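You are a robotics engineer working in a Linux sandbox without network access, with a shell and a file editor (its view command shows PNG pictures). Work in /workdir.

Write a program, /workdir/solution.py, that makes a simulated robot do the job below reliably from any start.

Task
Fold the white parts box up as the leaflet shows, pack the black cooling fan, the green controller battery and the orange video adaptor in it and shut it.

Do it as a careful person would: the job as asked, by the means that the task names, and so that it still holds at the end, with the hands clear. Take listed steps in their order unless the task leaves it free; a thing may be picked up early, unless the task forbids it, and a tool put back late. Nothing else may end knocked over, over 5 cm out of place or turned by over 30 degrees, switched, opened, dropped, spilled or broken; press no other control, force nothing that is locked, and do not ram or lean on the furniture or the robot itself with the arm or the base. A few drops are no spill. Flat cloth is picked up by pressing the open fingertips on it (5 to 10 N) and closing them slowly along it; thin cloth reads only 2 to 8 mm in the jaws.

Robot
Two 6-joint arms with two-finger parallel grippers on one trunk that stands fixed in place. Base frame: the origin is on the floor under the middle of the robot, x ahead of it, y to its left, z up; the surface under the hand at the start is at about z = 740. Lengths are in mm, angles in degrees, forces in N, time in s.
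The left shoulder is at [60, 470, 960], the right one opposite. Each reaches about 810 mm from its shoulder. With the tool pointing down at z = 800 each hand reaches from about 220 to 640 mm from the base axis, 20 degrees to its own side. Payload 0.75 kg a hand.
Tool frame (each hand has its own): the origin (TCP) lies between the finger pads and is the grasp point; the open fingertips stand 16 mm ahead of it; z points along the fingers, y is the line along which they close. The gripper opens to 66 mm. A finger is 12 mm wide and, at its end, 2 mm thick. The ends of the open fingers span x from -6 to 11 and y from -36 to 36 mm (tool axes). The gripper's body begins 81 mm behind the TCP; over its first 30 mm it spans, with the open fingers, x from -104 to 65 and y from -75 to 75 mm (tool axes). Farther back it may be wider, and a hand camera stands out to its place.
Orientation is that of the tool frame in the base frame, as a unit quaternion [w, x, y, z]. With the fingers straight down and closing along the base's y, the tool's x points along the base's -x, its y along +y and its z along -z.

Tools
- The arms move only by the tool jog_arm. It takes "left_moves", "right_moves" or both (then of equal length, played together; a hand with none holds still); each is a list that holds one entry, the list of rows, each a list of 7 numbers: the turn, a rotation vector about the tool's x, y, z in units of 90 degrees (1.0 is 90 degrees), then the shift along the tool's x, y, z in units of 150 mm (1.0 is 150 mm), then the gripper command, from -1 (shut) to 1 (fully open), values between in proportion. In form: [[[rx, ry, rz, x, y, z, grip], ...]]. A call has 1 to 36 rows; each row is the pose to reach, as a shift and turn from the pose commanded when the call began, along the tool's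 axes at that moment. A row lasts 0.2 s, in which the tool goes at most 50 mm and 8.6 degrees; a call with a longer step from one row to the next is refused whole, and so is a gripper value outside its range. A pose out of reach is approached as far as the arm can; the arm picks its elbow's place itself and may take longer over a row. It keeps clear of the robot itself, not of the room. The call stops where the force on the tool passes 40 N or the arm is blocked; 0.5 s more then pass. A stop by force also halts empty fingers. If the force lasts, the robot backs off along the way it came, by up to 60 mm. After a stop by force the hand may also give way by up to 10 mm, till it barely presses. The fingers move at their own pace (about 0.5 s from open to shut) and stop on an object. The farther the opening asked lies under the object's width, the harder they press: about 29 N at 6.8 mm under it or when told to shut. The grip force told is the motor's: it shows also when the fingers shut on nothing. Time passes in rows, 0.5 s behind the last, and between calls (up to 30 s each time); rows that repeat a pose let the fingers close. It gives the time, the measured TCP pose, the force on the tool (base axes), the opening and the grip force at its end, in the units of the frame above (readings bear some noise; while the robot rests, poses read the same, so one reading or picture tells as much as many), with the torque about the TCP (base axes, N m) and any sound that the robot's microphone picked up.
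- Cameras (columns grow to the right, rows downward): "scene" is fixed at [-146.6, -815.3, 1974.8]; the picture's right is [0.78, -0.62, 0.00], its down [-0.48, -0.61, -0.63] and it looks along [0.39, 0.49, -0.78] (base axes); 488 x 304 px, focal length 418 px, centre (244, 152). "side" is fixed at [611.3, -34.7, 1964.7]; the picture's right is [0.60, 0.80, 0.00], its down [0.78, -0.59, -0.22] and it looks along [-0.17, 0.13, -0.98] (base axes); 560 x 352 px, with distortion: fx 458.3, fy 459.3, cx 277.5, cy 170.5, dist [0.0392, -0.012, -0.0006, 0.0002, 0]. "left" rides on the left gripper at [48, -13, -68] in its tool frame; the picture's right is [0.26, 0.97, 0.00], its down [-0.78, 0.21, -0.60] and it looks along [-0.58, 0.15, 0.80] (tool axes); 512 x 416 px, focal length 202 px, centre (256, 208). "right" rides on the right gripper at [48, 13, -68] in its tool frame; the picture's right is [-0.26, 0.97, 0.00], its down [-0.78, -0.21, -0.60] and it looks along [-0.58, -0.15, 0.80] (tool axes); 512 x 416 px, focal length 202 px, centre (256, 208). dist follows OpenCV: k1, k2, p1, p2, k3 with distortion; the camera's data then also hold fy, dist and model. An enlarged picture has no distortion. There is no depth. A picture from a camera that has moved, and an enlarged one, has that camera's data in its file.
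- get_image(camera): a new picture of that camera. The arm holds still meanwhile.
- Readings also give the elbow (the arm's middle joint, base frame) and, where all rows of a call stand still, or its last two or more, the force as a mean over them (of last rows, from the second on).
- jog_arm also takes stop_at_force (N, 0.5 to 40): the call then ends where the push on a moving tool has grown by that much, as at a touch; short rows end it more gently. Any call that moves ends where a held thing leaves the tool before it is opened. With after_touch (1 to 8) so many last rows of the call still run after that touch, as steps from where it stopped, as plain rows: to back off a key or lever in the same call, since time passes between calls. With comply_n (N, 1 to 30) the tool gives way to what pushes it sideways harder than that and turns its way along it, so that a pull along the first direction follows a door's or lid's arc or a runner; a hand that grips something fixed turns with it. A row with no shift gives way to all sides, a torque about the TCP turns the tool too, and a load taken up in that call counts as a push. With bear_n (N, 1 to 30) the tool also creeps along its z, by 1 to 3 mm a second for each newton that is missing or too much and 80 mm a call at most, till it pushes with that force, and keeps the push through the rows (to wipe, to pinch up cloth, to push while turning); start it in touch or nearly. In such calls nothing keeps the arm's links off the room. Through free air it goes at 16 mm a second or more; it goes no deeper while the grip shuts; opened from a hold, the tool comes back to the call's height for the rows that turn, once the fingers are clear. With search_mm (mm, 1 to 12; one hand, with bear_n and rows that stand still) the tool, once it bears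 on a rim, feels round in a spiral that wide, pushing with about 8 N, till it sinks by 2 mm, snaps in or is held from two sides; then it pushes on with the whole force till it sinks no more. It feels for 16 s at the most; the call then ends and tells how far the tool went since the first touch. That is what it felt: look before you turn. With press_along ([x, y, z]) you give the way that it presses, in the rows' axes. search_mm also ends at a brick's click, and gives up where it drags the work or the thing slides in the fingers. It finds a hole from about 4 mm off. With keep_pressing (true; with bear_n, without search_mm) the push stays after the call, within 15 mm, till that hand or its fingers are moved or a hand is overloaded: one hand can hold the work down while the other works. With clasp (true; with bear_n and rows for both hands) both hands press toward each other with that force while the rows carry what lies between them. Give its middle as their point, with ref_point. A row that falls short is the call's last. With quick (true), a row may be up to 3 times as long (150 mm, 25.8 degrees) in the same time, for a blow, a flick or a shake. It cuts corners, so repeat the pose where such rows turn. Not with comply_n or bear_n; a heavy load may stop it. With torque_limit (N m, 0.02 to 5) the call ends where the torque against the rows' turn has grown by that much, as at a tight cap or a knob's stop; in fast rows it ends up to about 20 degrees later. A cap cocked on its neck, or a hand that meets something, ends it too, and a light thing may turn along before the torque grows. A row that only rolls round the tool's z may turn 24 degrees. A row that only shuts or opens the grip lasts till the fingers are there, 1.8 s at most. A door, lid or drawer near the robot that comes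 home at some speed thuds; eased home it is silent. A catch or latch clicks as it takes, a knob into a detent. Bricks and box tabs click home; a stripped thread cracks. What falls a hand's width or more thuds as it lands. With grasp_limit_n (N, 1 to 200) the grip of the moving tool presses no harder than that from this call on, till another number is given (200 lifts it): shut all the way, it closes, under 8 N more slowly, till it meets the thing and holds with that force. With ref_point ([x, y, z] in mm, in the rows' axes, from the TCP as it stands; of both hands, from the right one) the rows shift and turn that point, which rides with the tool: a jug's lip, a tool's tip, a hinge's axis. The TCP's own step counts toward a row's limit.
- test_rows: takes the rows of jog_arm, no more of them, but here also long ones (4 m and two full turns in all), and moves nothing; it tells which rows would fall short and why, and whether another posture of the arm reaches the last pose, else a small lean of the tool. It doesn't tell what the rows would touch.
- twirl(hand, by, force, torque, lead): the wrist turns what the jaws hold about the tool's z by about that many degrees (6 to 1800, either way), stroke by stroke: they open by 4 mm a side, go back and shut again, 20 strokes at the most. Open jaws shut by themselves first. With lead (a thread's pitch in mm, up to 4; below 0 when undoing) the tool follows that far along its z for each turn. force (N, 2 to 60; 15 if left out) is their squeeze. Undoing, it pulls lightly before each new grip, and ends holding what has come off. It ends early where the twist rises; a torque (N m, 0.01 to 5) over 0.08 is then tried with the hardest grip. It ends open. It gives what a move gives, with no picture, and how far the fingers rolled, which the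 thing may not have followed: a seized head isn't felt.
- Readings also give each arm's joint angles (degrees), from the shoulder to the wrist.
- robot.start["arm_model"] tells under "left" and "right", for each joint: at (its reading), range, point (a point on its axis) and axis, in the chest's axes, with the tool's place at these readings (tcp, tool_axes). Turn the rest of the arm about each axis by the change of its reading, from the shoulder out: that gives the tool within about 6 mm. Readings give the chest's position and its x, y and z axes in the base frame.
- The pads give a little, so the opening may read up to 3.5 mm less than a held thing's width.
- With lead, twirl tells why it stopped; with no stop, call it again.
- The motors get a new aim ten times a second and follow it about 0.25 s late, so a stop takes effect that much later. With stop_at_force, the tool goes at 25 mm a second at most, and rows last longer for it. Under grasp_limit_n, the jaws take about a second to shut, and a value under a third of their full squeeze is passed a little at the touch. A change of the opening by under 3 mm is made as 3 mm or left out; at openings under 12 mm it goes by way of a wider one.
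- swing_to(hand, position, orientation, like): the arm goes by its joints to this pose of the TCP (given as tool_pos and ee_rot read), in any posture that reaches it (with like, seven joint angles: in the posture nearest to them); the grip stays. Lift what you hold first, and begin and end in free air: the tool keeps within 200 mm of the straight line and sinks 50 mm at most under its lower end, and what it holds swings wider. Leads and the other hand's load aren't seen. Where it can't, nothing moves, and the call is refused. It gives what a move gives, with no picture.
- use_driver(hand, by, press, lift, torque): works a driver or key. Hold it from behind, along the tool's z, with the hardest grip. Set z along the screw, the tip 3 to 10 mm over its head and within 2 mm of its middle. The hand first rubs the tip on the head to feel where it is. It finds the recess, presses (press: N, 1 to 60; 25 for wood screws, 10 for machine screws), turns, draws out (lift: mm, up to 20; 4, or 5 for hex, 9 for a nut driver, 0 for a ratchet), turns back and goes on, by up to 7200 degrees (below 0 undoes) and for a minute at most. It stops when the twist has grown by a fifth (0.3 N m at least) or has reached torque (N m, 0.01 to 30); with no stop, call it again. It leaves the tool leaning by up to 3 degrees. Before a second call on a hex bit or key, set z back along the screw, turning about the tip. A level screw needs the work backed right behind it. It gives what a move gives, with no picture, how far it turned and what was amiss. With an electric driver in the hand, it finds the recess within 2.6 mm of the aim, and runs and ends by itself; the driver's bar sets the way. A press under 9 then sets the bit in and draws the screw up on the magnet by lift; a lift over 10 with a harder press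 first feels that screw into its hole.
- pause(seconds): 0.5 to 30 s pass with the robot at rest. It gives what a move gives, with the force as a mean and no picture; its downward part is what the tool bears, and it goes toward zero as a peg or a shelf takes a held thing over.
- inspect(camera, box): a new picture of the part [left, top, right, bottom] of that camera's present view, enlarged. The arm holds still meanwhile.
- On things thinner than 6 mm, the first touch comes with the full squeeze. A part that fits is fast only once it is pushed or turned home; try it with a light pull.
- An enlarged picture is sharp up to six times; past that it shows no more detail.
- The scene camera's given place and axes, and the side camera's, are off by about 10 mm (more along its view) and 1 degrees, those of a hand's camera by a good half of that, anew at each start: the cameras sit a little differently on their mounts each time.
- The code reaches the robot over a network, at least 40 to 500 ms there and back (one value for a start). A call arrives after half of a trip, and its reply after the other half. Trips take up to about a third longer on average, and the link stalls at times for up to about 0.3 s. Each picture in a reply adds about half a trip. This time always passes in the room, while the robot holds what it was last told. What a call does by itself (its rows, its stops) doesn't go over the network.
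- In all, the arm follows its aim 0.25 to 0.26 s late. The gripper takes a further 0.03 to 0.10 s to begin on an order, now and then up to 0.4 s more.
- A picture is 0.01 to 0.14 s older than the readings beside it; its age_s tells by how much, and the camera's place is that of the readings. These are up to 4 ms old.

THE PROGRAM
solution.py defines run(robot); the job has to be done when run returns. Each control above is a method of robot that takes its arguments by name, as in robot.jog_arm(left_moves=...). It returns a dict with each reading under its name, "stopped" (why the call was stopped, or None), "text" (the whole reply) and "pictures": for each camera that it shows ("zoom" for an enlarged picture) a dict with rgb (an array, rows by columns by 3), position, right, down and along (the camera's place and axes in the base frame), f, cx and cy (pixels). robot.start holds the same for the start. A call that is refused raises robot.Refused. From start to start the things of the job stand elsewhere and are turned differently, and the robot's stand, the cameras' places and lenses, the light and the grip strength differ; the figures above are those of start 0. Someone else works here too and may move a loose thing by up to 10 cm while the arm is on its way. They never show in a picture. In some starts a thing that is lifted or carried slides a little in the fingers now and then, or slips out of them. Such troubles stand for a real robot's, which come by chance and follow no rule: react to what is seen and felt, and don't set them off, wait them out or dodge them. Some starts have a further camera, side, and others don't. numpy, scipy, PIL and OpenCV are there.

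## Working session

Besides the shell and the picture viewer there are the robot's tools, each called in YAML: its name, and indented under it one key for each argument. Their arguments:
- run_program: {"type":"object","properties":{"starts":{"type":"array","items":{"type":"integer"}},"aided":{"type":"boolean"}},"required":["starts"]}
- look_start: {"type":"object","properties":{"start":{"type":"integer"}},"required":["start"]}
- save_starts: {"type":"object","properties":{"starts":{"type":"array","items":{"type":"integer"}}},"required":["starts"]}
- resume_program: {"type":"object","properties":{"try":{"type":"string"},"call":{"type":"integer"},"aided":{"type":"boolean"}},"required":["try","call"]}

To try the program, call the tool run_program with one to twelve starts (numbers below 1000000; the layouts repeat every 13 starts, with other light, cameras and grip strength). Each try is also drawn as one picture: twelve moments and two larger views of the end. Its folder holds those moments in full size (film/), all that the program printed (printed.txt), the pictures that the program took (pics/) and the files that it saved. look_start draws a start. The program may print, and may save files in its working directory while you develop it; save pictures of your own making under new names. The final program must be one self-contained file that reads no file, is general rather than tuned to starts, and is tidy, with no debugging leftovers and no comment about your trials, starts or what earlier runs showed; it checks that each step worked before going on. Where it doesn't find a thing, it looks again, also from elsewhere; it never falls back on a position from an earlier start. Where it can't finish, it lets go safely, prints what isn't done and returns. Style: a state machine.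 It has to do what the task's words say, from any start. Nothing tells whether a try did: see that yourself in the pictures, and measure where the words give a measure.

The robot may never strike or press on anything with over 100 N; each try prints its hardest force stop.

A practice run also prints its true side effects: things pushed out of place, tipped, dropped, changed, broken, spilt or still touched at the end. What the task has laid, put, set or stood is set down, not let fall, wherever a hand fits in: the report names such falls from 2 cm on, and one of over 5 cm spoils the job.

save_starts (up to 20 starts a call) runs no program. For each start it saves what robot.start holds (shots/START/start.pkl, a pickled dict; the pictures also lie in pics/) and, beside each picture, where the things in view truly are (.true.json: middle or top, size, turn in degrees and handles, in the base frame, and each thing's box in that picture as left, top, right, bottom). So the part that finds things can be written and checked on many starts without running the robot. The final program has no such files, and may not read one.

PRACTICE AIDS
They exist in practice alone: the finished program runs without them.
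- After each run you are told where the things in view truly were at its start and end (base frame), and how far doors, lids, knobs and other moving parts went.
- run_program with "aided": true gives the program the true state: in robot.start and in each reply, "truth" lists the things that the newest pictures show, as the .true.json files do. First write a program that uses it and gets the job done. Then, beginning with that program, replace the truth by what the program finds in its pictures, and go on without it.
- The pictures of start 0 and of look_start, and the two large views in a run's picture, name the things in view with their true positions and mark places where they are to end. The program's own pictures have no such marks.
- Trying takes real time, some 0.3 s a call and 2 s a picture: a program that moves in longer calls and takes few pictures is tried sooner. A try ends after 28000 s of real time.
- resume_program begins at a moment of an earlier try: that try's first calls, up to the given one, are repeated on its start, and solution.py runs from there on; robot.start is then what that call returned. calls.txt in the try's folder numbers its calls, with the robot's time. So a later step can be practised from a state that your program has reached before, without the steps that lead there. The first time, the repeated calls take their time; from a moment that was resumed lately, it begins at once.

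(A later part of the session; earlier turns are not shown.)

run_program:
  starts: [0,1,2,4,9]
  aided: true

```text
start 0: the program ran to its end; ended at 1553 s after 450 calls; force stops 1, the hardest at 40 N; side effects: parts box front is still touched; parts box inner is still touched; picture: runs/086_start0/film.png
truly, at the start (base frame, mm): white parts box middle [420.0, 224.0, 741.0], turned 10.0 degrees; black cooling fan middle [400.0, -43.0, 748.0], turned 25.0 degrees; white parts box inside top [420.0, 226.0, 743.0], turned 10.0 degrees; green controller battery middle [548.0, 32.0, 748.0], turned -80.0 degrees; orange video adaptor middle [495.0, -71.0, 748.0], turned 175.0 degrees; white parts box left side middle [312.0, 206.0, 741.0], turned to 0.0 degrees (shut 90.0, open 0.0); white parts box left back ear middle [296.0, 303.0, 741.0], turned to 0.0 degrees (shut 90.0, open 0.0); white parts box back wall middle [403.0, 322.0, 741.0], turned to -0.0 degrees (shut 90.0, open 0.0); white parts box left front ear middle [330.0, 106.0, 741.0], turned to -0.0 degrees (shut 90.0, open 0.0); white parts box front wall middle [437.0, 126.0, 741.0], turned to -0.0 degrees (shut 90.0, open 0.0); white parts box wall top middle [441.0, 101.0, 741.0], turned to -0.0 degrees (shut 90.0, open 0.0); white parts box inner wall middle [445.0, 76.0, 741.0], turned to 0.0 degrees (shut 90.0, open 0.0); white parts box right side middle [528.0, 242.0, 741.0], turned to 0.0 degrees (shut 90.0, open 0.0); white parts box left lid wing middle [289.0, 401.0, 741.0], turned to 0.0 degrees (shut 90.0, open 0.0); white parts box lid middle [387.0, 415.0, 741.0], turned to 0.0 degrees (shut 90.0, open 0.0); white parts box right back ear middle [511.0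, 340.0, 741.0], turned to 0.0 degrees (shut 90.0, open 0.0)
truly, at the end (base frame, mm): white parts box middle [333.0, -481.0, 944.0], turned 1.0 degrees; black cooling fan middle [400.0, -44.0, 748.0], turned 25.0 degrees; white parts box inside top [333.0, -479.0, 944.0], turned 1.0 degrees; green controller battery middle [332.0, -101.0, 748.0], turned -78.0 degrees; orange video adaptor middle [495.0, -72.0, 748.0], turned 174.0 degrees; white parts box wall top middle [333.0, -506.0, 1032.0], turned to 47.4 degrees (shut 90.0, open 0.0); white parts box front wall middle [333.0, -523.0, 1014.0], turned to 84.6 degrees (shut 90.0, open 0.0); white parts box inner wall middle [333.0, -498.0, 1010.0], turned to 83.4 degrees (shut 90.0, open 0.0); white parts box left front ear middle [274.0, -519.0, 1012.0], turned to 89.0 degrees (shut 90.0, open 0.0); white parts box right front ear middle [393.0, -517.0, 1012.0], turned to 89.0 degrees (shut 90.0, open 0.0); white parts box left side middle [245.0, -467.0, 960.0], turned to 86.5 degrees (shut 90.0, open 0.0); white parts box right side middle [421.0, -464.0, 960.0], turned to 86.5 degrees (shut 90.0, open 0.0); white parts box left back ear middle [269.0, -408.0, 907.0], turned to 77.5 degrees (shut 90.0, open 0.0); white parts box right back ear middle [395.0, -406.0, 908.0], turned to 78.5 degrees (shut 90.0, open 0.0); white parts box back wall middle [332.0, -408.0, 876.0], turned to 0.4 degrees (shut 90.0, open 0.0); white parts box lid middle [331.0, -338.0, 813.0], turned to 0.8 degrees (shut 90.0, open 0.0)
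truly, parts that move: white parts box left side turns from 90 (shut) to 0 (open) degrees: 0 at the start, 0 to 140.4 on the way, 86.5 at the end; white parts box left back ear turns from 90 (shut) to 0 (open) degrees: 0 at the start, -12.4 to 137.8 on the way, 77.5 at the end; white parts box back wall turns from 90 (shut) to 0 (open) degrees: -0 at the start, -0.6 to 0.9 on the way, 0.4 at the end; white parts box left front ear turns from 90 (shut) to 0 (open) degrees: -0 at the start, -12.4 to 151.7 on the way, 89 at the end; white parts box front wall turns from 90 (shut) to 0 (open) degrees: -0 at the start, -0.3 to 112.3 on the way, 84.6 at the end; white parts box wall top turns from 90 (shut) to 0 (open) degrees: -0 at the start, -0.7 to 76.8 on the way, 47.4 at the end; white parts box inner wall turns from 90 (shut) to 0 (open) degrees: 0 at the start, 0 to 120.8 on the way, 83.4 at the end; white parts box right side turns from 90 (shut) to 0 (open) degrees: 0 at the start, 0 to 139.2 on the way, 86.5 at the end
Not done: stopped while rolling the inner wall in: dev stop

start 1: the program ran to its end; ended at 1858 s after 661 calls; force stops 3, the hardest at 40 N; side effects: none; picture: runs/086_start1/film.png
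truly, at the start (base frame, mm): white parts box middle [445.0, 85.0, 741.0], turned 8.0 degrees; black cooling fan middle [330.0, -191.0, 748.0], turned -58.0 degrees; white parts box inside top [445.0, 86.0, 743.0], turned 8.0 degrees; green controller battery middle [455.0, -177.0, 748.0], turned 96.0 degrees; orange video adaptor middle [597.0, -122.0, 748.0], turned -104.0 degrees; white parts box left side middle [337.0, 69.0, 741.0], turned to 0.0 degrees (shut 90.0, open 0.0); white parts box left back ear middle [323.0, 167.0, 741.0], turned to 0.0 degrees (shut 90.0, open 0.0); white parts box left front ear middle [351.0, -32.0, 741.0], turned to -0.0 degrees (shut 90.0, open 0.0); white parts box back wall middle [431.0, 183.0, 741.0], turned to -0.0 degrees (shut 90.0, open 0.0); white parts box front wall middle [459.0, -14.0, 741.0], turned to -0.0 degrees (shut 90.0, open 0.0); white parts box wall top middle [463.0, -39.0, 741.0], turned to -0.0 degrees (shut 90.0, open 0.0); white parts box left lid wing middle [319.0, 265.0, 741.0], turned to 0.0 degrees (shut 90.0, open 0.0); white parts box inner wall middle [466.0, -65.0, 741.0], turned to 0.0 degrees (shut 90.0, open 0.0); white parts box lid middle [418.0, 276.0, 741.0], turned to 0.0 degrees (shut 90.0, open 0.0); white parts box right side middle [553.0, 100.0, 741.0], turned to 0.0 degrees (shut 90.0, open 0.0); white parts box right back ear middle [539.0, 198.0, 741.0], turned to 0.0 degrees (shut 90.0, open 0.0)
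truly, at the end (base frame, mm): white parts box middle [421.0, 89.0, 742.0], turned 13.0 degrees; black cooling fan middle [330.0, -191.0, 748.0], turned -58.0 degrees; white parts box inside top [421.0, 90.0, 743.0], turned 13.0 degrees; green controller battery middle [455.0, -177.0, 748.0], turned 96.0 degrees; orange video adaptor middle [300.0, -282.0, 748.0], turned -103.0 degrees; white parts box lid flap middle [359.0, 365.0, 742.0], turned to 0.1 degrees (shut 90.0, open 0.0); red test plug middle [445.0, -362.0, 745.0], turned 90.0 degrees; green test plug middle [415.0, -338.0, 745.0], turned 90.0 degrees; yellow test plug middle [475.0, -354.0, 745.0], turned 90.0 degrees; white parts box lid middle [379.0, 277.0, 741.0], turned to 0.6 degrees (shut 90.0, open 0.0); white parts box left lid wing middle [281.0, 258.0, 742.0], turned to 0.3 degrees (shut 90.0, open 0.0); white parts box right lid wing middle [475.0, 302.0, 742.0], turned to 0.3 degrees (shut 90.0, open 0.0)
truly, parts that move: white parts box left side turns from 90 (shut) to 0 (open) degrees: 0 at the start, 0 to 139.3 on the way, 65.2 at the end; white parts box left back ear turns from 90 (shut) to 0 (open) degrees: 0 at the start, -10.2 to 135.5 on the way, 77.8 at the end; white parts box left front ear turns from 90 (shut) to 0 (open) degrees: -0 at the start, -10.3 to 121.8 on the way, 47.7 at the end; white parts box back wall turns from 90 (shut) to 0 (open) degrees: -0 at the start, -2 to 0.1 on the way, -0.8 at the end; white parts box front wall turns from 90 (shut) to 0 (open) degrees: -0 at the start, -0.3 to 93.5 on the way, 15.4 at the end; white parts box wall top turns from 90 (shut) to 0 (open) degrees: -0 at the start, -0.1 to 12.7 on the way, 2.2 at the end; white parts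 box left lid wing turns from 90 (shut) to 0 (open) degrees: 0 at the start, 0 to 0.5 on the way, 0.3 at the end; white parts box inner wall turns from 90 (shut) to 0 (open) degrees: 0 at the start, 0 to 136.6 on the way, 72.9 at the end
Not done: stopped while folding the lid's wings and flap in: folding the wing+ did not work in 14 tries

start 2: the program ran to its end; ended at 291 s after 129 calls; force stops 0; side effects: none; picture: runs/086_start2/film.png
truly, at the start (base frame, mm): white parts box middle [539.0, 210.0, 741.0], turned 177.0 degrees; black cooling fan middle [321.0, 30.0, 748.0], turned 1.0 degrees; white parts box inside top [539.0, 208.0, 743.0], turned 177.0 degrees; green controller battery middle [417.0, -127.0, 748.0], turned 180.0 degrees; orange video adaptor middle [530.0, -217.0, 748.0], turned 173.0 degrees; white parts box right back ear middle [425.0, 116.0, 741.0], turned to 0.0 degrees (shut 90.0, open 0.0); white parts box right side middle [430.0, 215.0, 741.0], turned to 0.0 degrees (shut 90.0, open 0.0); white parts box right lid wing middle [431.0, 18.0, 741.0], turned to 0.0 degrees (shut 90.0, open 0.0); white parts box right front ear middle [435.0, 316.0, 741.0], turned to -0.0 degrees (shut 90.0, open 0.0); green test plug middle [415.0, -338.0, 745.0], turned 90.0 degrees; white parts box back wall middle [534.0, 110.0, 741.0], turned to -0.0 degrees (shut 90.0, open 0.0); white parts box lid flap middle [526.0, -73.0, 741.0], turned to 0.0 degrees (shut 90.0, open 0.0); red test plug middle [445.0, -362.0, 745.0], turned 90.0 degrees; white parts box lid middle [530.0, 16.0, 741.0], turned to 0.0 degrees (shut 90.0, open 0.0); yellow test plug middle [475.0, -354.0, 745.0], turned 90.0 degrees; white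 test plug middle [505.0, -346.0, 745.0], turned 90.0 degrees
truly, at the end (base frame, mm): white parts box middle [528.0, 301.0, 742.0], turned 175.0 degrees; black cooling fan middle [321.0, 30.0, 748.0], turned 1.0 degrees; white parts box inside top [527.0, 300.0, 743.0], turned 175.0 degrees; green controller battery middle [417.0, -127.0, 748.0], turned 180.0 degrees; orange video adaptor middle [530.0, -217.0, 748.0], turned 173.0 degrees; white parts box right front ear middle [429.0, 413.0, 742.0], turned to 0.0 degrees (shut 90.0, open 0.0); red test plug middle [445.0, -362.0, 745.0], turned 90.0 degrees; green test plug middle [415.0, -338.0, 745.0], turned 90.0 degrees; yellow test plug middle [475.0, -354.0, 745.0], turned 90.0 degrees; white parts box right side middle [419.0, 312.0, 742.0], turned to 0.0 degrees (shut 90.0, open 0.0); white parts box inner wall middle [542.0, 451.0, 742.0], turned to -0.0 degrees (shut 90.0, open 0.0); white parts box wall top middle [539.0, 426.0, 742.0], turned to -0.0 degrees (shut 90.0, open 0.0); white parts box front wall middle [537.0, 400.0, 742.0], turned to 0.0 degrees (shut 90.0, open 0.0); white test plug middle [505.0, -346.0, 745.0], turned 90.0 degrees; black test plug middle [535.0, -338.0, 745.0], turned 90.0 degrees; blue test plug middle [565.0, -362.0, 745.0], turned 90.0 degrees
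truly, parts that move: white parts box right back ear turns from 90 (shut) to 0 (open) degrees: 0 at the start, 0 to 0 on the way, 0 at the end; white parts box right side turns from 90 (shut) to 0 (open) degrees: 0 at the start, 0 to 0 on the way, 0 at the end; white parts box right lid wing turns from 90 (shut) to 0 (open) degrees: 0 at the start, 0 to 0 on the way, 0 at the end; white parts box right front ear turns from 90 (shut) to 0 (open) degrees: -0 at the start, -0 to -0 on the way, 0 at the end; white parts box back wall turns from 90 (shut) to 0 (open) degrees: -0 at the start, -0 to -0 on the way, -0 at the end; white parts box lid flap turns from 90 (shut) to 0 (open) degrees: 0 at the start, -0.1 to 0 on the way, -0.1 at the end; white parts box lid turns from 90 (shut) to 0 (open) degrees: 0 at the start, 0 to 0 on the way, 0 at the end; white parts box inner wall turns from 90 (shut) to 0 (open) degrees: 0 at the start, 0 to 0 on the way, -0 at the end
Not done: stopped while folding the sides up: dev stop

start 4: the program ran to its end; ended at 1276 s after 486 calls; force stops 2, the hardest at 51 N; side effects: none; picture: runs/086_start4/film.png
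truly, at the start (base frame, mm): white parts box middle [379.0, 241.0, 741.0], turned 158.0 degrees; black cooling fan middle [487.0, -197.0, 748.0], turned -34.0 degrees; white parts box inside top [378.0, 239.0, 743.0], turned 158.0 degrees; green controller battery middle [595.0, -99.0, 748.0], turned -70.0 degrees; orange video adaptor middle [350.0, -213.0, 748.0], turned 66.0 degrees; white parts box back wall middle [341.0, 149.0, 741.0], turned to -0.0 degrees (shut 90.0, open 0.0); white parts box lid flap middle [271.0, -21.0, 741.0], turned to 0.0 degrees (shut 90.0, open 0.0); white parts box left back ear middle [442.0, 108.0, 741.0], turned to 0.0 degrees (shut 90.0, open 0.0); white parts box left side middle [480.0, 199.0, 741.0], turned to 0.0 degrees (shut 90.0, open 0.0); white parts box right back ear middle [241.0, 191.0, 741.0], turned to 0.0 degrees (shut 90.0, open 0.0); white parts box right side middle [278.0, 283.0, 741.0], turned to 0.0 degrees (shut 90.0, open 0.0); white parts box lid middle [305.0, 62.0, 741.0], turned to 0.0 degrees (shut 90.0, open 0.0); white parts box left lid wing middle [396.0, 22.0, 741.0], turned to 0.0 degrees (shut 90.0, open 0.0); white parts box front wall middle [417.0, 333.0, 741.0], turned to -0.0 degrees (shut 90.0, open 0.0); white parts box left front ear middle [519.0, 293.0, 741.0], turned to -0.0 degrees (shut 90.0, open 0.0); white parts box wall top middle [427.0, 356.0, 741.0], turned to -0.0 degrees (shut 90.0, open 0.0)
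truly, at the end (base frame, mm): white parts box middle [358.0, 206.0, 742.0], turned -171.0 degrees; black cooling fan middle [487.0, -197.0, 748.0], turned -34.0 degrees; white parts box inside top [359.0, 204.0, 743.0], turned -171.0 degrees; green controller battery middle [325.0, -300.0, 748.0], turned -100.0 degrees; orange video adaptor middle [350.0, -213.0, 748.0], turned 66.0 degrees; white parts box wall top middle [343.0, 309.0, 781.0], turned to 32.9 degrees (shut 90.0, open 0.0); white parts box inner wall middle [346.0, 290.0, 793.0], turned to 69.5 degrees (shut 90.0, open 0.0); green test plug middle [415.0, -388.0, 745.0], turned 90.0 degrees; red test plug middle [445.0, -412.0, 745.0], turned 90.0 degrees; white parts box front wall middle [345.0, 295.0, 759.0], turned to 52.2 degrees (shut 90.0, open 0.0); yellow test plug middle [475.0, -404.0, 745.0], turned 90.0 degrees; white parts box left front ear middle [408.0, 292.0, 768.0], turned to 80.9 degrees (shut 90.0, open 0.0); white parts box right front ear middle [284.0, 274.0, 769.0], turned to 78.8 degrees (shut 90.0, open 0.0); white test plug middle [505.0, -396.0, 745.0], turned 90.0 degrees; black test plug middle [535.0, -388.0, 745.0], turned 90.0 degrees; blue test plug middle [565.0, -412.0, 745.0], turned 90.0 degrees
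truly, parts that move: white parts box back wall turns from 90 (shut) to 0 (open) degrees: -0 at the start, -1.2 to 1.1 on the way, -0.2 at the end; white parts box lid flap turns from 90 (shut) to 0 (open) degrees: 0 at the start, 0 to 0.1 on the way, 0.1 at the end; white parts box left back ear turns from 90 (shut) to 0 (open) degrees: 0 at the start, -17.5 to 138.6 on the way, 77.8 at the end; white parts box left side turns from 90 (shut) to 0 (open) degrees: 0 at the start, 0 to 142.5 on the way, 81.6 at the end; white parts box right back ear turns from 90 (shut) to 0 (open) degrees: 0 at the start, -5 to 138.2 on the way, 79.6 at the end; white parts box right side turns from 90 (shut) to 0 (open) degrees: 0 at the start, -0.1 to 136.6 on the way, 78.8 at the end; white parts box lid turns from 90 (shut) to 0 (open) degrees: 0 at the start, -0.1 to 1 on the way, 0.1 at the end; white parts box left lid wing turns from 90 (shut) to 0 (open) degrees: 0 at the start, 0 to 0.6 on the way, 0.4 at the end
Not done: stopped while rolling the inner wall in: rolling the wall in did not work in 6 tries

start 9: the program ran to its end; ended at 1363 s after 531 calls; force stops 5, the hardest at 46 N; side effects: none; picture: runs/086_start9/film.png
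truly, at the start (base frame, mm): white parts box middle [515.0, 177.0, 741.0], turned 166.0 degrees; black cooling fan middle [688.0, -180.0, 748.0], turned -96.0 degrees; white parts box inside top [515.0, 175.0, 743.0], turned 166.0 degrees; green controller battery middle [473.0, -189.0, 748.0], turned 159.0 degrees; orange video adaptor middle [593.0, -197.0, 748.0], turned 52.0 degrees; white parts box right back ear middle [386.0, 107.0, 741.0], turned to 0.0 degrees (shut 90.0, open 0.0); white parts box right side middle [409.0, 203.0, 741.0], turned to 0.0 degrees (shut 90.0, open 0.0); white parts box right lid wing middle [372.0, 10.0, 741.0], turned to 0.0 degrees (shut 90.0, open 0.0); white parts box back wall middle [492.0, 81.0, 741.0], turned to -0.0 degrees (shut 90.0, open 0.0); white parts box lid middle [469.0, -11.0, 741.0], turned to 0.0 degrees (shut 90.0, open 0.0); white parts box right front ear middle [434.0, 302.0, 741.0], turned to -0.0 degrees (shut 90.0, open 0.0); white parts box lid flap middle [448.0, -98.0, 741.0], turned to 0.0 degrees (shut 90.0, open 0.0); white parts box front wall middle [539.0, 274.0, 741.0], turned to -0.0 degrees (shut 90.0, open 0.0); white parts box left back ear middle [598.0, 55.0, 741.0], turned to 0.0 degrees (shut 90.0, open 0.0); white parts box wall top middle [545.0, 299.0, 741.0], turned to -0.0 degrees (shut 90.0, open 0.0); white parts box left lid wing middle [565.0, -37.0, 741.0], turned to 0.0 degrees (shut 90.0, open 0.0)
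truly, at the end (base frame, mm): white parts box middle [370.0, 233.0, 742.0], turned 174.0 degrees; black cooling fan middle [335.0, -255.0, 748.0], turned -94.0 degrees; white parts box inside top [370.0, 231.0, 743.0], turned 174.0 degrees; green controller battery middle [473.0, -189.0, 748.0], turned 159.0 degrees; orange video adaptor middle [593.0, -197.0, 748.0], turned 52.0 degrees; white parts box wall top middle [382.0, 337.0, 780.0], turned to 36.2 degrees (shut 90.0, open 0.0); white parts box inner wall middle [380.0, 317.0, 793.0], turned to 67.1 degrees (shut 90.0, open 0.0); white parts box right front ear middle [316.0, 318.0, 769.0], turned to 79.2 degrees (shut 90.0, open 0.0); white parts box front wall middle [380.0, 323.0, 759.0], turned to 51.6 degrees (shut 90.0, open 0.0); green test plug middle [465.0, -388.0, 745.0], turned 90.0 degrees; red test plug middle [495.0, -412.0, 745.0], turned 90.0 degrees; white parts box left front ear middle [443.0, 305.0, 770.0], turned to 77.5 degrees (shut 90.0, open 0.0); yellow test plug middle [525.0, -404.0, 745.0], turned 90.0 degrees; white parts box right side middle [280.0, 242.0, 764.0], turned to 79.5 degrees (shut 90.0, open 0.0); white test plug middle [555.0, -396.0, 745.0], turned 90.0 degrees; black test plug middle [585.0, -388.0, 745.0], turned 90.0 degrees
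truly, parts that move: white parts box right back ear turns from 90 (shut) to 0 (open) degrees: 0 at the start, -9.5 to 141.2 on the way, 81 at the end; white parts box right side turns from 90 (shut) to 0 (open) degrees: 0 at the start, 0 to 139 on the way, 79.5 at the end; white parts box right lid wing turns from 90 (shut) to 0 (open) degrees: 0 at the start, 0 to 0.5 on the way, 0.4 at the end; white parts box back wall turns from 90 (shut) to 0 (open) degrees: -0 at the start, -0.2 to 12.9 on the way, -0.1 at the end; white parts box lid turns from 90 (shut) to 0 (open) degrees: 0 at the start, -0.2 to 0.2 on the way, 0.1 at the end; white parts box right front ear turns from 90 (shut) to 0 (open) degrees: -0 at the start, -9.6 to 120 on the way, 79.2 at the end; white parts box lid flap turns from 90 (shut) to 0 (open) degrees: 0 at the start, 0 to 0.1 on the way, 0.1 at the end; white parts box front wall turns from 90 (shut) to 0 (open) degrees: -0 at the start, -1.5 to 91.1 on the way, 51.6 at the end
Not done: stopped while rolling the inner wall in: rolling the wall in did not work in 6 tries
```

```bash
cd /workdir && cat src/f_stage.py src/g_fold.py
```

```text
# ---------------------------------------------------------------- bringing the box within reach

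STRETCH = 555.0     # with its wrist farther out than this, an arm is too straight to work well
FULL_STRETCH = 572.0
CELL = vec(15, 15, 5)
LATTICE = np.stack(np.meshgrid(np.arange(240, 616, 15.0), np.arange(-105, 466, 15.0), np.arange(0, 360, 5.0),
                               indexing='ij'), -1)

# One way to do a part of a job: the arm, how it goes about it, and its poses in the box's axes. Where both arms work,
# side is the way, in those axes, that has to point to this arm's side. A job lists the ways for each of its parts.
Way = collections.namedtuple('Way', 'arm how poses side stretch', defaults=[None, STRETCH])


def in_box_axes(steps):
    return [(tip - Z * TABLE, axes) for tip, axes, *_ in steps]


def feasible(rig, way, places):
    """For each place (x, y, yaw) of the box: whether the arm can go through the poses."""
    arm, turns = way.arm, Rotation.from_euler('z', places[:, 2:], degrees=True).as_matrix()
    middles, live, last = np.c_[places[:, :2], np.full(len(places), TABLE)], np.arange(len(places)), None
    if way.side is not None:
        live = live[(turns @ way.side)[:, 1] * arm.side > 0.7]
    for tip, axes in way.poses:
        if not len(live):
            break
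        tips, R = middles[live] + turns[live] @ tip, turns[live] @ axes
        tools = tips - R @ TIP
        q = arm.true.estimate(tools, R, way.stretch - rig.caution / 3)
        good = (arm.true.margin(q) > 5) & (q[:, 4] > 14) & (np.abs(q[:, 5]) < 162)
        good &= ((tips[:, 1] < TABLE_END - 30) | (tip[2] > 15)) & (tips[:, 0] < rig.far_limit + 5)
        good &= rig.room_gap(arm, tools, R) > 6 + rig.caution
        if last is not None:
            good &= np.abs(q - last).max(1) < 100
        live, last = live[good], q[good]
    return np.isin(np.arange(len(places)), live)


def suits(rig, job, among):
    """Those of these places on the lattice at which the job can be done."""
    for part in job:
        done = np.zeros_like(among)
        for way in part:
            left = among & ~done
            if left.any():
                done[left] = feasible(rig, way, LATTICE[left])
        among = done
    return among


def footprint(box, job=()):
    """The outline, in its own axes, of the box and of the room that the fingers need for the job."""
    tips = [tip[:2] + 36 * rot(Z, angle)[:2, 0] for part in job for tip, _ in part[0].poses if tip[2] < 40
            for angle in range(0, 360, 90)]
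    return cv2.convexHull(np.float32([*box.placed(0, 0, 0).spheres()[:, :2], *tips]))[:, 0]


def distance_to(item, outline, places):
    """For each place of the box: how far the thing's middle lies outside that outline."""
    (x, y), yaw = np.moveaxis(item.middle[:2] - places[..., :2], -1, 0), places[..., 2]
    normals, extents = convex(outline)
    return (np.stack([x * cos(yaw) + y * sin(yaw), y * cos(yaw) - x * sin(yaw)], -1) @ normals.T - extents).max(-1)


def on_free_table(rig):
    """The places on the lattice at which the box lies clear of the stand and of what stands round the work place."""
    def extent(places):
        (u, v), yaw = footprint(rig.box).T, places[..., 2:]
        x, y = places[..., :1] + u * cos(yaw) - v * sin(yaw), places[..., 1:2] + u * sin(yaw) + v * cos(yaw)
        return np.stack([-x.min(-1), x.max(-1), -y.min(-1), places[..., 1]], -1)

    limits = np.maximum((-STAND_FRONT - 10, rig.far_limit - 5, 190, TABLE_END - 80), extent(rig.box.place) + 2)
    return (extent(LATTICE) <= limits).all(-1)


def cell(places):
    index = np.round((places - LATTICE[0, 0, 0]) / CELL).astype(int)
    index[..., 2] %= LATTICE.shape[2]
    return tuple(np.moveaxis(np.clip(index, 0, np.array(LATTICE.shape[:3]) - 1), -1, 0))


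def shrunk(mask, axes=(0, 1, 2)):
    return np.all([np.roll(mask, step, axis) for axis in axes for step in (-1, 1)], 0) & mask


def spread_costs(costs, moves):
    """For each place on the lattice: the least sum of the way to another place and the cost there.
    moves: for each step (axis, sign) on the lattice, the places from which it can be taken."""
    before = None
    while not np.array_equal(costs, before):
        before = costs
        for (axis, sign), able in moves.items():
            costs = np.where(able, np.minimum(costs, np.roll(costs, -sign, axis) + (15, 15, 10)[axis]), costs)
    return costs


def clear_of_box(box, arm, tip, axes):
    """Whether the gripper's body keeps clear of the box."""
    body = hand_spheres(arm.side, 40)[10:]
    return gap(np.c_[tip + (body[:, :3] - TIP) @ axes.T, body[:, 3]], box.spheres()) > 0


def holds(rig):
    """The ways to slide the box: pinching a wall that stands (how is None), or else pushing at an edge (how is the
    way of the push)."""
    box, found = rig.box.placed(0, 0, 0), []
    frames = box.frames()
    for (name, u), v, hand in itertools.product((('side+', 111), ('side-', -111)), (0, -35, 35), (1, -1)):
        if 45 < box.angle[name] < 115:
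            found.append((None, frames[name][0] @ (u, v, CARD / 2) + frames[name][1], frame(-Z, X * hand)))
    edges = (('side+', (131, 44), X), ('side-', (-131, 44), -X), ('flap', (0, 301), Y), ('inner', (0, -171), -Y))
    for (name, point, out), lean, hand in itertools.product(edges * (not found), (0, -20, 20, -40, 40), (1, -1)):
        rim = frames[name][0] @ (*point, CARD) + frames[name][1] - Z * TABLE
        tip = rim * (1, 1, 0) + out * (5 + rim[2] * np.tan(np.radians(max(lean + 15, 0)))) + Z * 5 * sin(abs(lean))
        found.append((-out, tip + Z * TABLE, frame(out * sin(lean) - Z * cos(lean), np.cross(Z, out) * hand)))
    return [Way(arm, how, in_box_axes([(tip, axes), (tip + Z * 50, axes)]), None, STRETCH if how is None else FULL_STRETCH - 6)
            for how, tip, axes in found for arm in rig.arms if clear_of_box(box, arm, tip, axes)]


def skim(rig, arm, end):
    """Feels for the table, and takes the fingertips to that place just over it, so that they do not drag."""
    rig.go(arm, push=-7 * Z, rows=2)
    start = arm.goal() + Z * np.clip((arm.at() - arm.goal())[2] + 1.2, -2, 5)
    rig.go(arm, start, push=np.zeros(3), rows=2)
    for place in np.linspace(start, vec(*end[:2], start[2]), 2 + int(np.linalg.norm(end - start) / 12))[1:]:
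        arm.trim = arm.trim + 0.6 * (arm.goal_q - arm.q)
        rig.go(arm, place, speed=35)


def slide_box(rig, hold, place):
    arm, (tip, axes), start, end = hold.arm, hold.poses[0], rig.box, rig.box.placed(*place)
    rig.park(rig.other(arm))
    if hold.how is None:
        hover(rig, arm, start.at(*tip) + Z * 50, start.axes @ axes)
        rig.play(Path(arm).to(grip=38).to(rig.box.at(*tip), speed=80).to(grip=0, rows=2).wait(0.4).by(Z * 2), grasp_limit_n=200)
        path = Path(arm).to(end.at(*tip) + Z * 2, end.axes @ axes, speed=70, turn=15).wait(0.2)
        path.to(end.at(*tip), grip=30, rows=3).wait(0.4)
        rig.doubts = {name: (end.angle[name] - 4, 92) for name in ('side+', 'side-') if tip[0] * PANELS[name][1][0] > 0}
    else:
        behind = start.at(*tip - 10 * hold.how)
        hover(rig, arm, behind + Z * 50, start.axes @ axes)
        rig.play(Path(arm).to(grip=54).to(behind + Z * 5, speed=80).to(behind, speed=25))
        skim(rig, arm, end.at(*tip + 3 * hold.how))
        path = Path(arm).by(end.axes @ hold.how * -8, rows=2)
    rig.box = end
    rig.play(path.by(Z * 50))
    survey(rig, arm)


def best_slide(rig, grasps, costs):
    """The straight slide that lowers the cost most, as the hold and the box's new place; or None.
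    grasps: each hold with the places on the lattice at which it works."""
    here, slides = rig.box.place, []
    better = costs < costs[cell(here)] - 25
    for hold, works in grasps:
        moves, left = LATTICE[better & works] - here, costs[better & works]
        moves[:, 2] = wrap(moves[:, 2])
        good = np.ones(len(moves), bool)
        if hold.how is not None:
            way = rig.box.axes @ hold.how
            straight = way * np.maximum(moves @ way, 0)[:, None]
            good, moves = (np.abs(moves - straight) <= (9, 9, 2.5)).all(1), straight
        for share in np.linspace(0.05, 1, 20):
            good &= works[cell(here + moves * share)] | (np.abs(moves * share) < CELL).all(1)
        score = left[good] + 0.5 * np.abs(moves[good] * (1, 1, 2)).sum(1)
        slides += [(score[i], hold, moves[good][i]) for i in np.argsort(score)[:5]]
    for _, hold, move in sorted(slides, key=lambda slide: slide[0]):
        if feasible(rig, hold, here + move * np.linspace(0, 1, 13)[:, None]).all():
            return hold, here + move
    return None


def plan_slide(rig, job, later):
    """What to do next to get the box to where the job can be done with room to spare, and the later ones too if
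    that may be: the things to clear away first, and the slide (None if nothing is better than staying)."""
    here, free = rig.box.place, on_free_table(rig)
    near = np.all(np.abs(wrap(LATTICE - here, vec(1e4, 1e4, 360))) <= CELL * (1, 1, 0.5), -1)
    fits = still = suits(rig, job, free)
    roomy = shrunk(fits, (0, 1))
    goals = np.where(fits, 1000 - 450 * roomy - 200 * shrunk(roomy, (0, 1)) - 250 * shrunk(fits) - 100 * shrunk(shrunk(fits)), np.inf)
    for other in later:
        still = suits(rig, other, still)
        goals += 120 * ~still + 120 * ~shrunk(still)
    grasps = [(hold, suits(rig, [[hold]], free | near)) for hold in holds(rig)]
    moves = {(axis, sign): np.any([works for hold, works in grasps if hold.how is None or sign * (rig.box.axes @ hold.how)[axis] > 0.7]
                                  + [np.zeros_like(free)], 0) for axis in range(3) for sign in (-1, 1)}
    loose, sliding, working = loose_items(rig), footprint(rig.box), footprint(rig.box, job)
    passing = {item: near | (distance_to(item, sliding, LATTICE) > min(50, distance_to(item, sliding, here))) for item in loose}
    staying = {item: distance_to(item, working, LATTICE) > 42 for item in loose}
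    best = np.inf, None, None, None
    for count in range(len(loose) + 1):
        for cleared in itertools.combinations(loose, count):
            if goals.min() + 450 * count < best[0]:
                through, at = (np.all([free | near] + [masks[item] for item in loose if item not in cleared], 0)
                               for masks in (passing, staying))
                costs = spread_costs(np.where(at, goals, np.inf), {step: able & through for step, able in moves.items()})
                best = min(best, (costs[cell(here)] + 450 * count, cleared, costs, through), key=lambda plan: plan[0])
    _, cleared, costs, through = best
    if costs is None:
        raise Failed('there is no place for the box where it can be worked on')
    return cleared, best_slide(rig, [(hold, works & through) for hold, works in grasps
                                     if feasible(rig, hold, here[None])[0]], costs)


def loose_items(rig):
    return [item for item in rig.items.values() if not item.inside(rig.box)]


def ways_here(rig, job, slack=0.0):
    """The ways to do the job's parts, if the box lies right for it even when it shifts by that much; else None."""
    places = rig.box.place + slack * np.array([(0, 0, 0), (1, 0, 0.15), (-1, 0, -0.15), (0, 1, -0.15), (0, -1, 0.15)])
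    ways = [next((way for way in part if feasible(rig, way, places).all()), None) for part in job]
    room = all(distance_to(item, footprint(rig.box, job), places).min() > 30 for item in loose_items(rig))
    return ways if room and all(ways) else None


def stage(rig, job, later=()):
    """Slides the box, if need be, to where the job can be done. Gives the way to do each of its parts."""
    for attempt in range(12):
        ways = ways_here(rig, job, 9) or (attempt == 0 and ways_here(rig, job, 3))
        if ways:
            return ways
        cleared, slide = plan_slide(rig, job, later)
        if cleared:
            clear_away(rig, min(cleared, key=lambda item: item.middle[1]).name)
        elif slide:
            slide_box(rig, *slide)
        else:
            break
    ways = ways_here(rig, job, 3) or ways_here(rig, job)
    if not ways:
        raise Failed('the box cannot be brought to where it can be worked on')
    return ways


def hover(rig, arm, tip, axes):
    """Takes the hand to that pose over its work, and checks from there where the box lies."""
    rig.reach(arm, tip, axes)
    before = rig.box
    fit = fit_box(rig.view(arm), before, {}, 0, 0)
    if fit.count > 50 and fit.share > 0.66:
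        rig.box = before.placed(*fit.box.place)
    else:
        survey(rig, arm)
        if np.abs(rig.box.place - before.place).max() > 6:
            raise Failed('the box has been moved')
        rig.reach(arm, tip, axes)


# ---------------------------------------------------------------- folding at a crease that lies on the table

INNER, OUTER = -1, 1        # the finger toward the middle of the box, and the other one
FLARE = 0.08                # a finger's inner face leans outward by this slope
CRANK = 42.0                # the most that the hand leans over the box
DRAW = 0.25
STEEP = 32.0                # from this angle on, a flap's edge slides up a closing finger
LENGTHS = {'side+': 44.5, 'side-': 44.5, 'wing+': 37.1, 'wing-': 37.1, 'flap': 36.5,
           'front': 45.1, 'top': 6.7, 'inner': 42.6}


class Crease:
    """A crease that lies on the table, as a frame to work in: outward from it, and height. A positive tilt leans the
    hand over the box."""

    def __init__(self, box, name, hand=1, lean=0.0):
        _, crease, way, _ = PANELS[name]
        self.box, self.name, self.hand, self.lean = box, name, hand, lean
        self.angle = max(0, box.folded(name))
        self.room = 3.5 if name == 'inner' and self.angle < 50 else 27.0 if self.angle < 50 else 45.0
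        self.out = box.axes @ (*way, 0)
        self.origin = box.at(*crease)

    def at(self, out, height):
        return self.origin + self.out * out + Z * height

    def axes(self, tilt):
        upright = frame(self.out * sin(tilt) - Z * cos(tilt), self.hand * (self.out * cos(tilt) + Z * sin(tilt)))
        return upright @ rot(Y, self.lean)

    def finger(self, which, opening):
        return TIP + Y * self.hand * which * opening / 2

    def pose(self, which, place, tilt, opening):
        """The hand's pose that has the tip of that finger at the place."""
        return place + self.axes(tilt) @ (TIP - self.finger(which, opening)), self.axes(tilt)

    def profile(self, angle):
        """The outer face of what hangs on the crease, folded by that angle: points (outward, height)."""
        riders = {name: self.box.angle[name] for name in ('top', 'inner') if self.name == 'front'}
        start, heading, points = vec(0, CARD / 2), 0.0, []
        for name, bend in {self.name: angle, **riders}.items():
            heading += bend
            way, face = vec(cos(heading), sin(heading)), vec(sin(heading), -cos(heading)) * CARD / 2
            points += [start + face + way * length for length in np.linspace(0, LENGTHS[name], 90)]
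            start = start + way * LENGTHS[name]
        return np.array(points)

    def seen_by_hand(self, angle, inside, tilt):
        """With the inner fingertip on the card so far inside the crease: for each point of the profile the opening
        at which the outer finger meets it, and how far up that finger."""
        points = self.profile(angle) - (-inside, CARD)
        up = points @ (-sin(tilt), cos(tilt))
        return points @ (cos(tilt), sin(tilt)) - FLARE * np.maximum(up, 0), up

    def opening(self, angle, inside, tilt):
        across, up = self.seen_by_hand(angle, inside, tilt)
        return across[up >= min(0, up.max() - 1)].max()

    def rolling(self, inside, tilt, most):
        """The angles, tilts and openings by which the flap goes up without sliding on the outer finger."""
        across, up = self.seen_by_hand(self.angle, inside, tilt)
        point, tilts = across.argmax(), np.arange(tilt, most + 0.1, 0.5)
        steps = []
        for angle in np.arange(self.angle, 180, 2.0):
            seen = np.array([self.seen_by_hand(angle, inside, now) for now in tilts])[:, :, point]
            best = np.abs(seen[:, 1] - up[point]).argmin()
            steps.append((angle, tilts[best], seen[best, 0]))
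            if best == len(tilts) - 1 or angle - tilts[best] > 70:
                break
        return np.array(steps)


def flap_job(rig, name):
    def poses(hand):
        crease = Crease(Box(0, 0, 0), name, hand)
        steps = ((18, 95, 0, OPEN), (18, 0, -5, OPEN), (18, 0, CRANK / 2, OPEN), (18, 0, CRANK, 55), (27, 0, CRANK, 15))
        return in_box_axes(crease.pose(INNER, crease.at(-inside, height), *rest) for inside, height, *rest in steps)

    return [[Way(arm, hand, poses(hand)) for arm in rig.arms for hand in (1, -1)]]


def heel(tilt):
    """How high a fingertip's inner edge stands when the finger leans on the card by that tilt."""
    return Z * 2.6 * (max(tilt, 0) / 45) ** 2.6


def come_down(rig, arm, crease, out, height, tilt, opening):
    """Brings the outer fingertip down to that place from above the flap."""
    above = crease.profile(crease.angle)[:, 1].max() + 14
    rig.play(Path(arm).to(*crease.pose(OUTER, crease.at(out, above), tilt, opening), grip=opening)
             .to(*crease.pose(OUTER, crease.at(out, height), tilt, opening), speed=70))


def land_level(rig, arm, crease):
    """Sets the open fingers down, one on the card and one just over the table outside its edge, and levels them by
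    touch. Gives the hand's tilt."""
    inner, outer, level = crease.finger(INNER, OPEN), crease.finger(OUTER, OPEN), -np.degrees(CARD / OPEN)
    profile = crease.profile(crease.angle)
    out = profile[:, 0].max() + 4
    come_down(rig, arm, crease, out, 6, level - 2, OPEN)
    if crease.name == 'front':
        out = (profile[:, 0] - FLARE * profile[:, 1]).max()
        rig.go(arm, *crease.pose(OUTER, crease.at(out - 1, 6), level - 2, OPEN), rows=2)
    rig.play(Path(arm).by(-6 * Z, speed=25).to(push=-14 * Z).wait(0.2))
    table = arm.at(outer)[2] - TABLE
    rig.play(Path(arm).to(*crease.pose(OUTER, crease.at(out, table + 2.3), level + 2, OPEN), rows=3).wait(0.2))
    card = arm.at(inner)[2] - TABLE
    tilt = np.degrees((table + 0.2 - card) / OPEN)
    for _ in range(3):
        rig.play(Path(arm).to(*crease.pose(INNER, crease.at(out - OPEN, card), tilt, OPEN), rows=2))
        gap = arm.at(outer)[2] - arm.at(inner)[2] + card - table
        if abs(gap - 0.15) < 0.2:
            break
        tilt -= np.degrees((gap - 0.15) / OPEN)
    rig.note('level', table, card - CARD, 'gap', gap)
    if crease.name == 'inner':
        opening = LENGTHS['inner'] + crease.room
        tilt *= OPEN / opening
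        rig.play(Path(arm).to(grip=OPEN - 8).to(*crease.pose(INNER, crease.at(-crease.room, card), tilt, opening), grip=opening,
                                                 push=-9 * Z, rows=6).wait(0.4))
        rig.log('drawn', arm); rig.slip(arm, crease)
    return tilt


def land(rig, arm, crease):
    """Sets the hand down astride the raised flap, its inner finger on the card. The outer finger nudges the flap
    first, which lines the box up with the hand. Gives how far inside the crease the inner finger stands."""
    profile = crease.profile(crease.angle)
    edge = (profile[:, 0] - FLARE * profile[:, 1]).max() + 0.3
    opening = min(OPEN, edge + crease.room)
    come_down(rig, arm, crease, profile[:, 0].max() + 7, CARD + 3, 0, min(OPEN, opening + 20))
    rig.play(Path(arm).to(*crease.pose(OUTER, crease.at(edge - 4, CARD + 3), 0, opening), grip=opening, rows=4))
    crease.origin += crease.out * ((arm.at(crease.finger(OUTER, opening)) - crease.origin) @ crease.out - edge)
    rig.log('nudged', arm); rig.slip(arm, crease)
    rig.play(Path(arm).to(*crease.pose(OUTER, crease.at(edge, CARD), 0, opening), rows=2).to(push=-14 * Z))
    rig.play(Path(arm).by(Z * np.clip((arm.at() - arm.goal())[2], -2, 2)))
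    return opening - edge


def bearing(crease, tilt):
    """The push on the pinning finger. A leaning finger slips, so the hand then draws the box inward too, and the
    table's friction holds it against the other finger."""
    return -(18 + tilt / 8) * (Z + crease.out * np.clip(tilt / 50, 0, 0.1 if crease.name == 'inner' else DRAW))


def let_go(rig, arm, crease):
    """Lets the flap spring back against the opening hand, and lifts the hand off."""
    first, tilt = arm.opening, np.degrees(np.arcsin(arm.axes[:, 2] @ crease.out))
    pin = arm.at(crease.finger(INNER, first)) - heel(tilt)
    path = Path(arm).to(grip=first).to(*crease.pose(INNER, pin + heel(tilt), tilt, first), push=-8 * Z)
    for share in np.linspace(0, 1, 7)[1:]:
        now, opening = tilt + (min(tilt, 15) - tilt) * share, first + (OPEN - first) * min(1, 1.3 * share)
        path.to(*crease.pose(INNER, pin + heel(now), now, opening), grip=opening)
    rig.play(path.by(Z * 75, push=np.zeros(3)), grasp_limit_n=200)
    rig.log('released', arm)


def scoop(rig, arm, crease, squeeze, seconds):
    """Lifts a flap that lies low: one finger pins the card, and the other takes the flap's edge up by friction as
    the hand leans over."""
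    tilt = 0.0
    if crease.angle < 9:
        tilt = land_level(rig, arm, crease)
    else:
        land(rig, arm, crease)
    pinning = crease.finger(INNER, arm.grip)
    rig.play(Path(arm).to(push=bearing(crease, 0)).to(grip=0), grasp_limit_n=squeeze)
    rig.log('closed', arm)
    if crease.name == 'front':
        crease.box.angle['inner'] = max(crease.box.angle['inner'], 88 - crease.box.angle['top'])
    inside = arm.opening + 1 - crease.opening(crease.angle, 0, -3)
    if inside > 0:
        pin = arm.at(crease.finger(INNER, arm.opening))
        pin[2], path = arm.goal(pinning)[2], Path(arm)
        steps = crease.rolling(inside, tilt, CRANK)
        for now in np.linspace(tilt, steps[-1, 1], int((steps[-1, 1] - tilt) / 4) + 2)[1:]:
            opening = np.interp(now, steps[:, 1], steps[:, 2])
            path.to(*crease.pose(INNER, pin + heel(now), now, opening), push=bearing(crease, now))
        rig.play(path.wait(seconds))
        rig.note('planned', steps[-1], 'inside', inside); rig.slip(arm, crease)
        rig.log('cranked', arm)
    let_go(rig, arm, crease)


def fold_over(rig, arm, crease, goal, most, seconds):
    """Folds a flap that stands well off the table on to the goal: one finger pins the card, and the other closes on
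    the flap while the hand leans over, to that tilt at most."""
    inside = land(rig, arm, crease)
    pin, path = arm.goal(crease.finger(INNER, arm.grip)), Path(arm).to(push=bearing(crease, 0))
    for angle in np.linspace(crease.angle, goal, int((goal - crease.angle) / 5) + 4):
        tilt = np.interp(angle, (max(crease.angle, goal - 55), goal), (0, most))
        opening = crease.opening(angle, inside, tilt)
        path.to(*crease.pose(INNER, pin + heel(tilt), tilt, opening), grip=opening - 1.5, push=bearing(crease, tilt))
    with contextlib.suppress(Stopped):
        rig.play(path.wait(0.6))
    rig.note('planned', goal, 'inside', inside, 'w', opening)
    rig.log('folded', arm); rig.slip(arm, crease)
    rig.pause(seconds)
    let_go(rig, arm, crease)


def fold_flap(rig, name, goal, lean, later):
    """One stroke toward folding a flap so far that it rests where it should; tells whether it went to the goal."""
    (arm, hand, *_), = stage(rig, flap_job(rig, name), later)
    rig.park(rig.other(arm))
    crease = Crease(rig.box, name, hand)
    hover(rig, arm, crease.at(10, 95), crease.axes(0))
    crease = Crease(rig.box.placed(*rig.box.place), name, hand)
    rig.log(f'--- {name} {arm.name} {hand} at {crease.angle:.0f}')
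    whole = crease.angle >= (50 if goal > 110 else STEEP)
    highest = 0.66 * goal + 6 if whole else 76
    rig.doubts = {name: (max(0, crease.angle - 20), highest), **({'inner': rig.box.folded('inner') + vec(-8, 10)} if name == 'front' else {})}
    if crease.angle < STEEP:
        scoop(rig, arm, crease, *((11, 1) if crease.angle < 9 else (8, 4)))
    else:
        fold_over(rig, arm, crease, *((goal, lean, 2) if whole else (105, 24, 1)))
    rig.box.fold(name, highest - 18 if crease.angle >= STEEP else crease.angle + 20)
    survey(rig, arm)
    return whole
```

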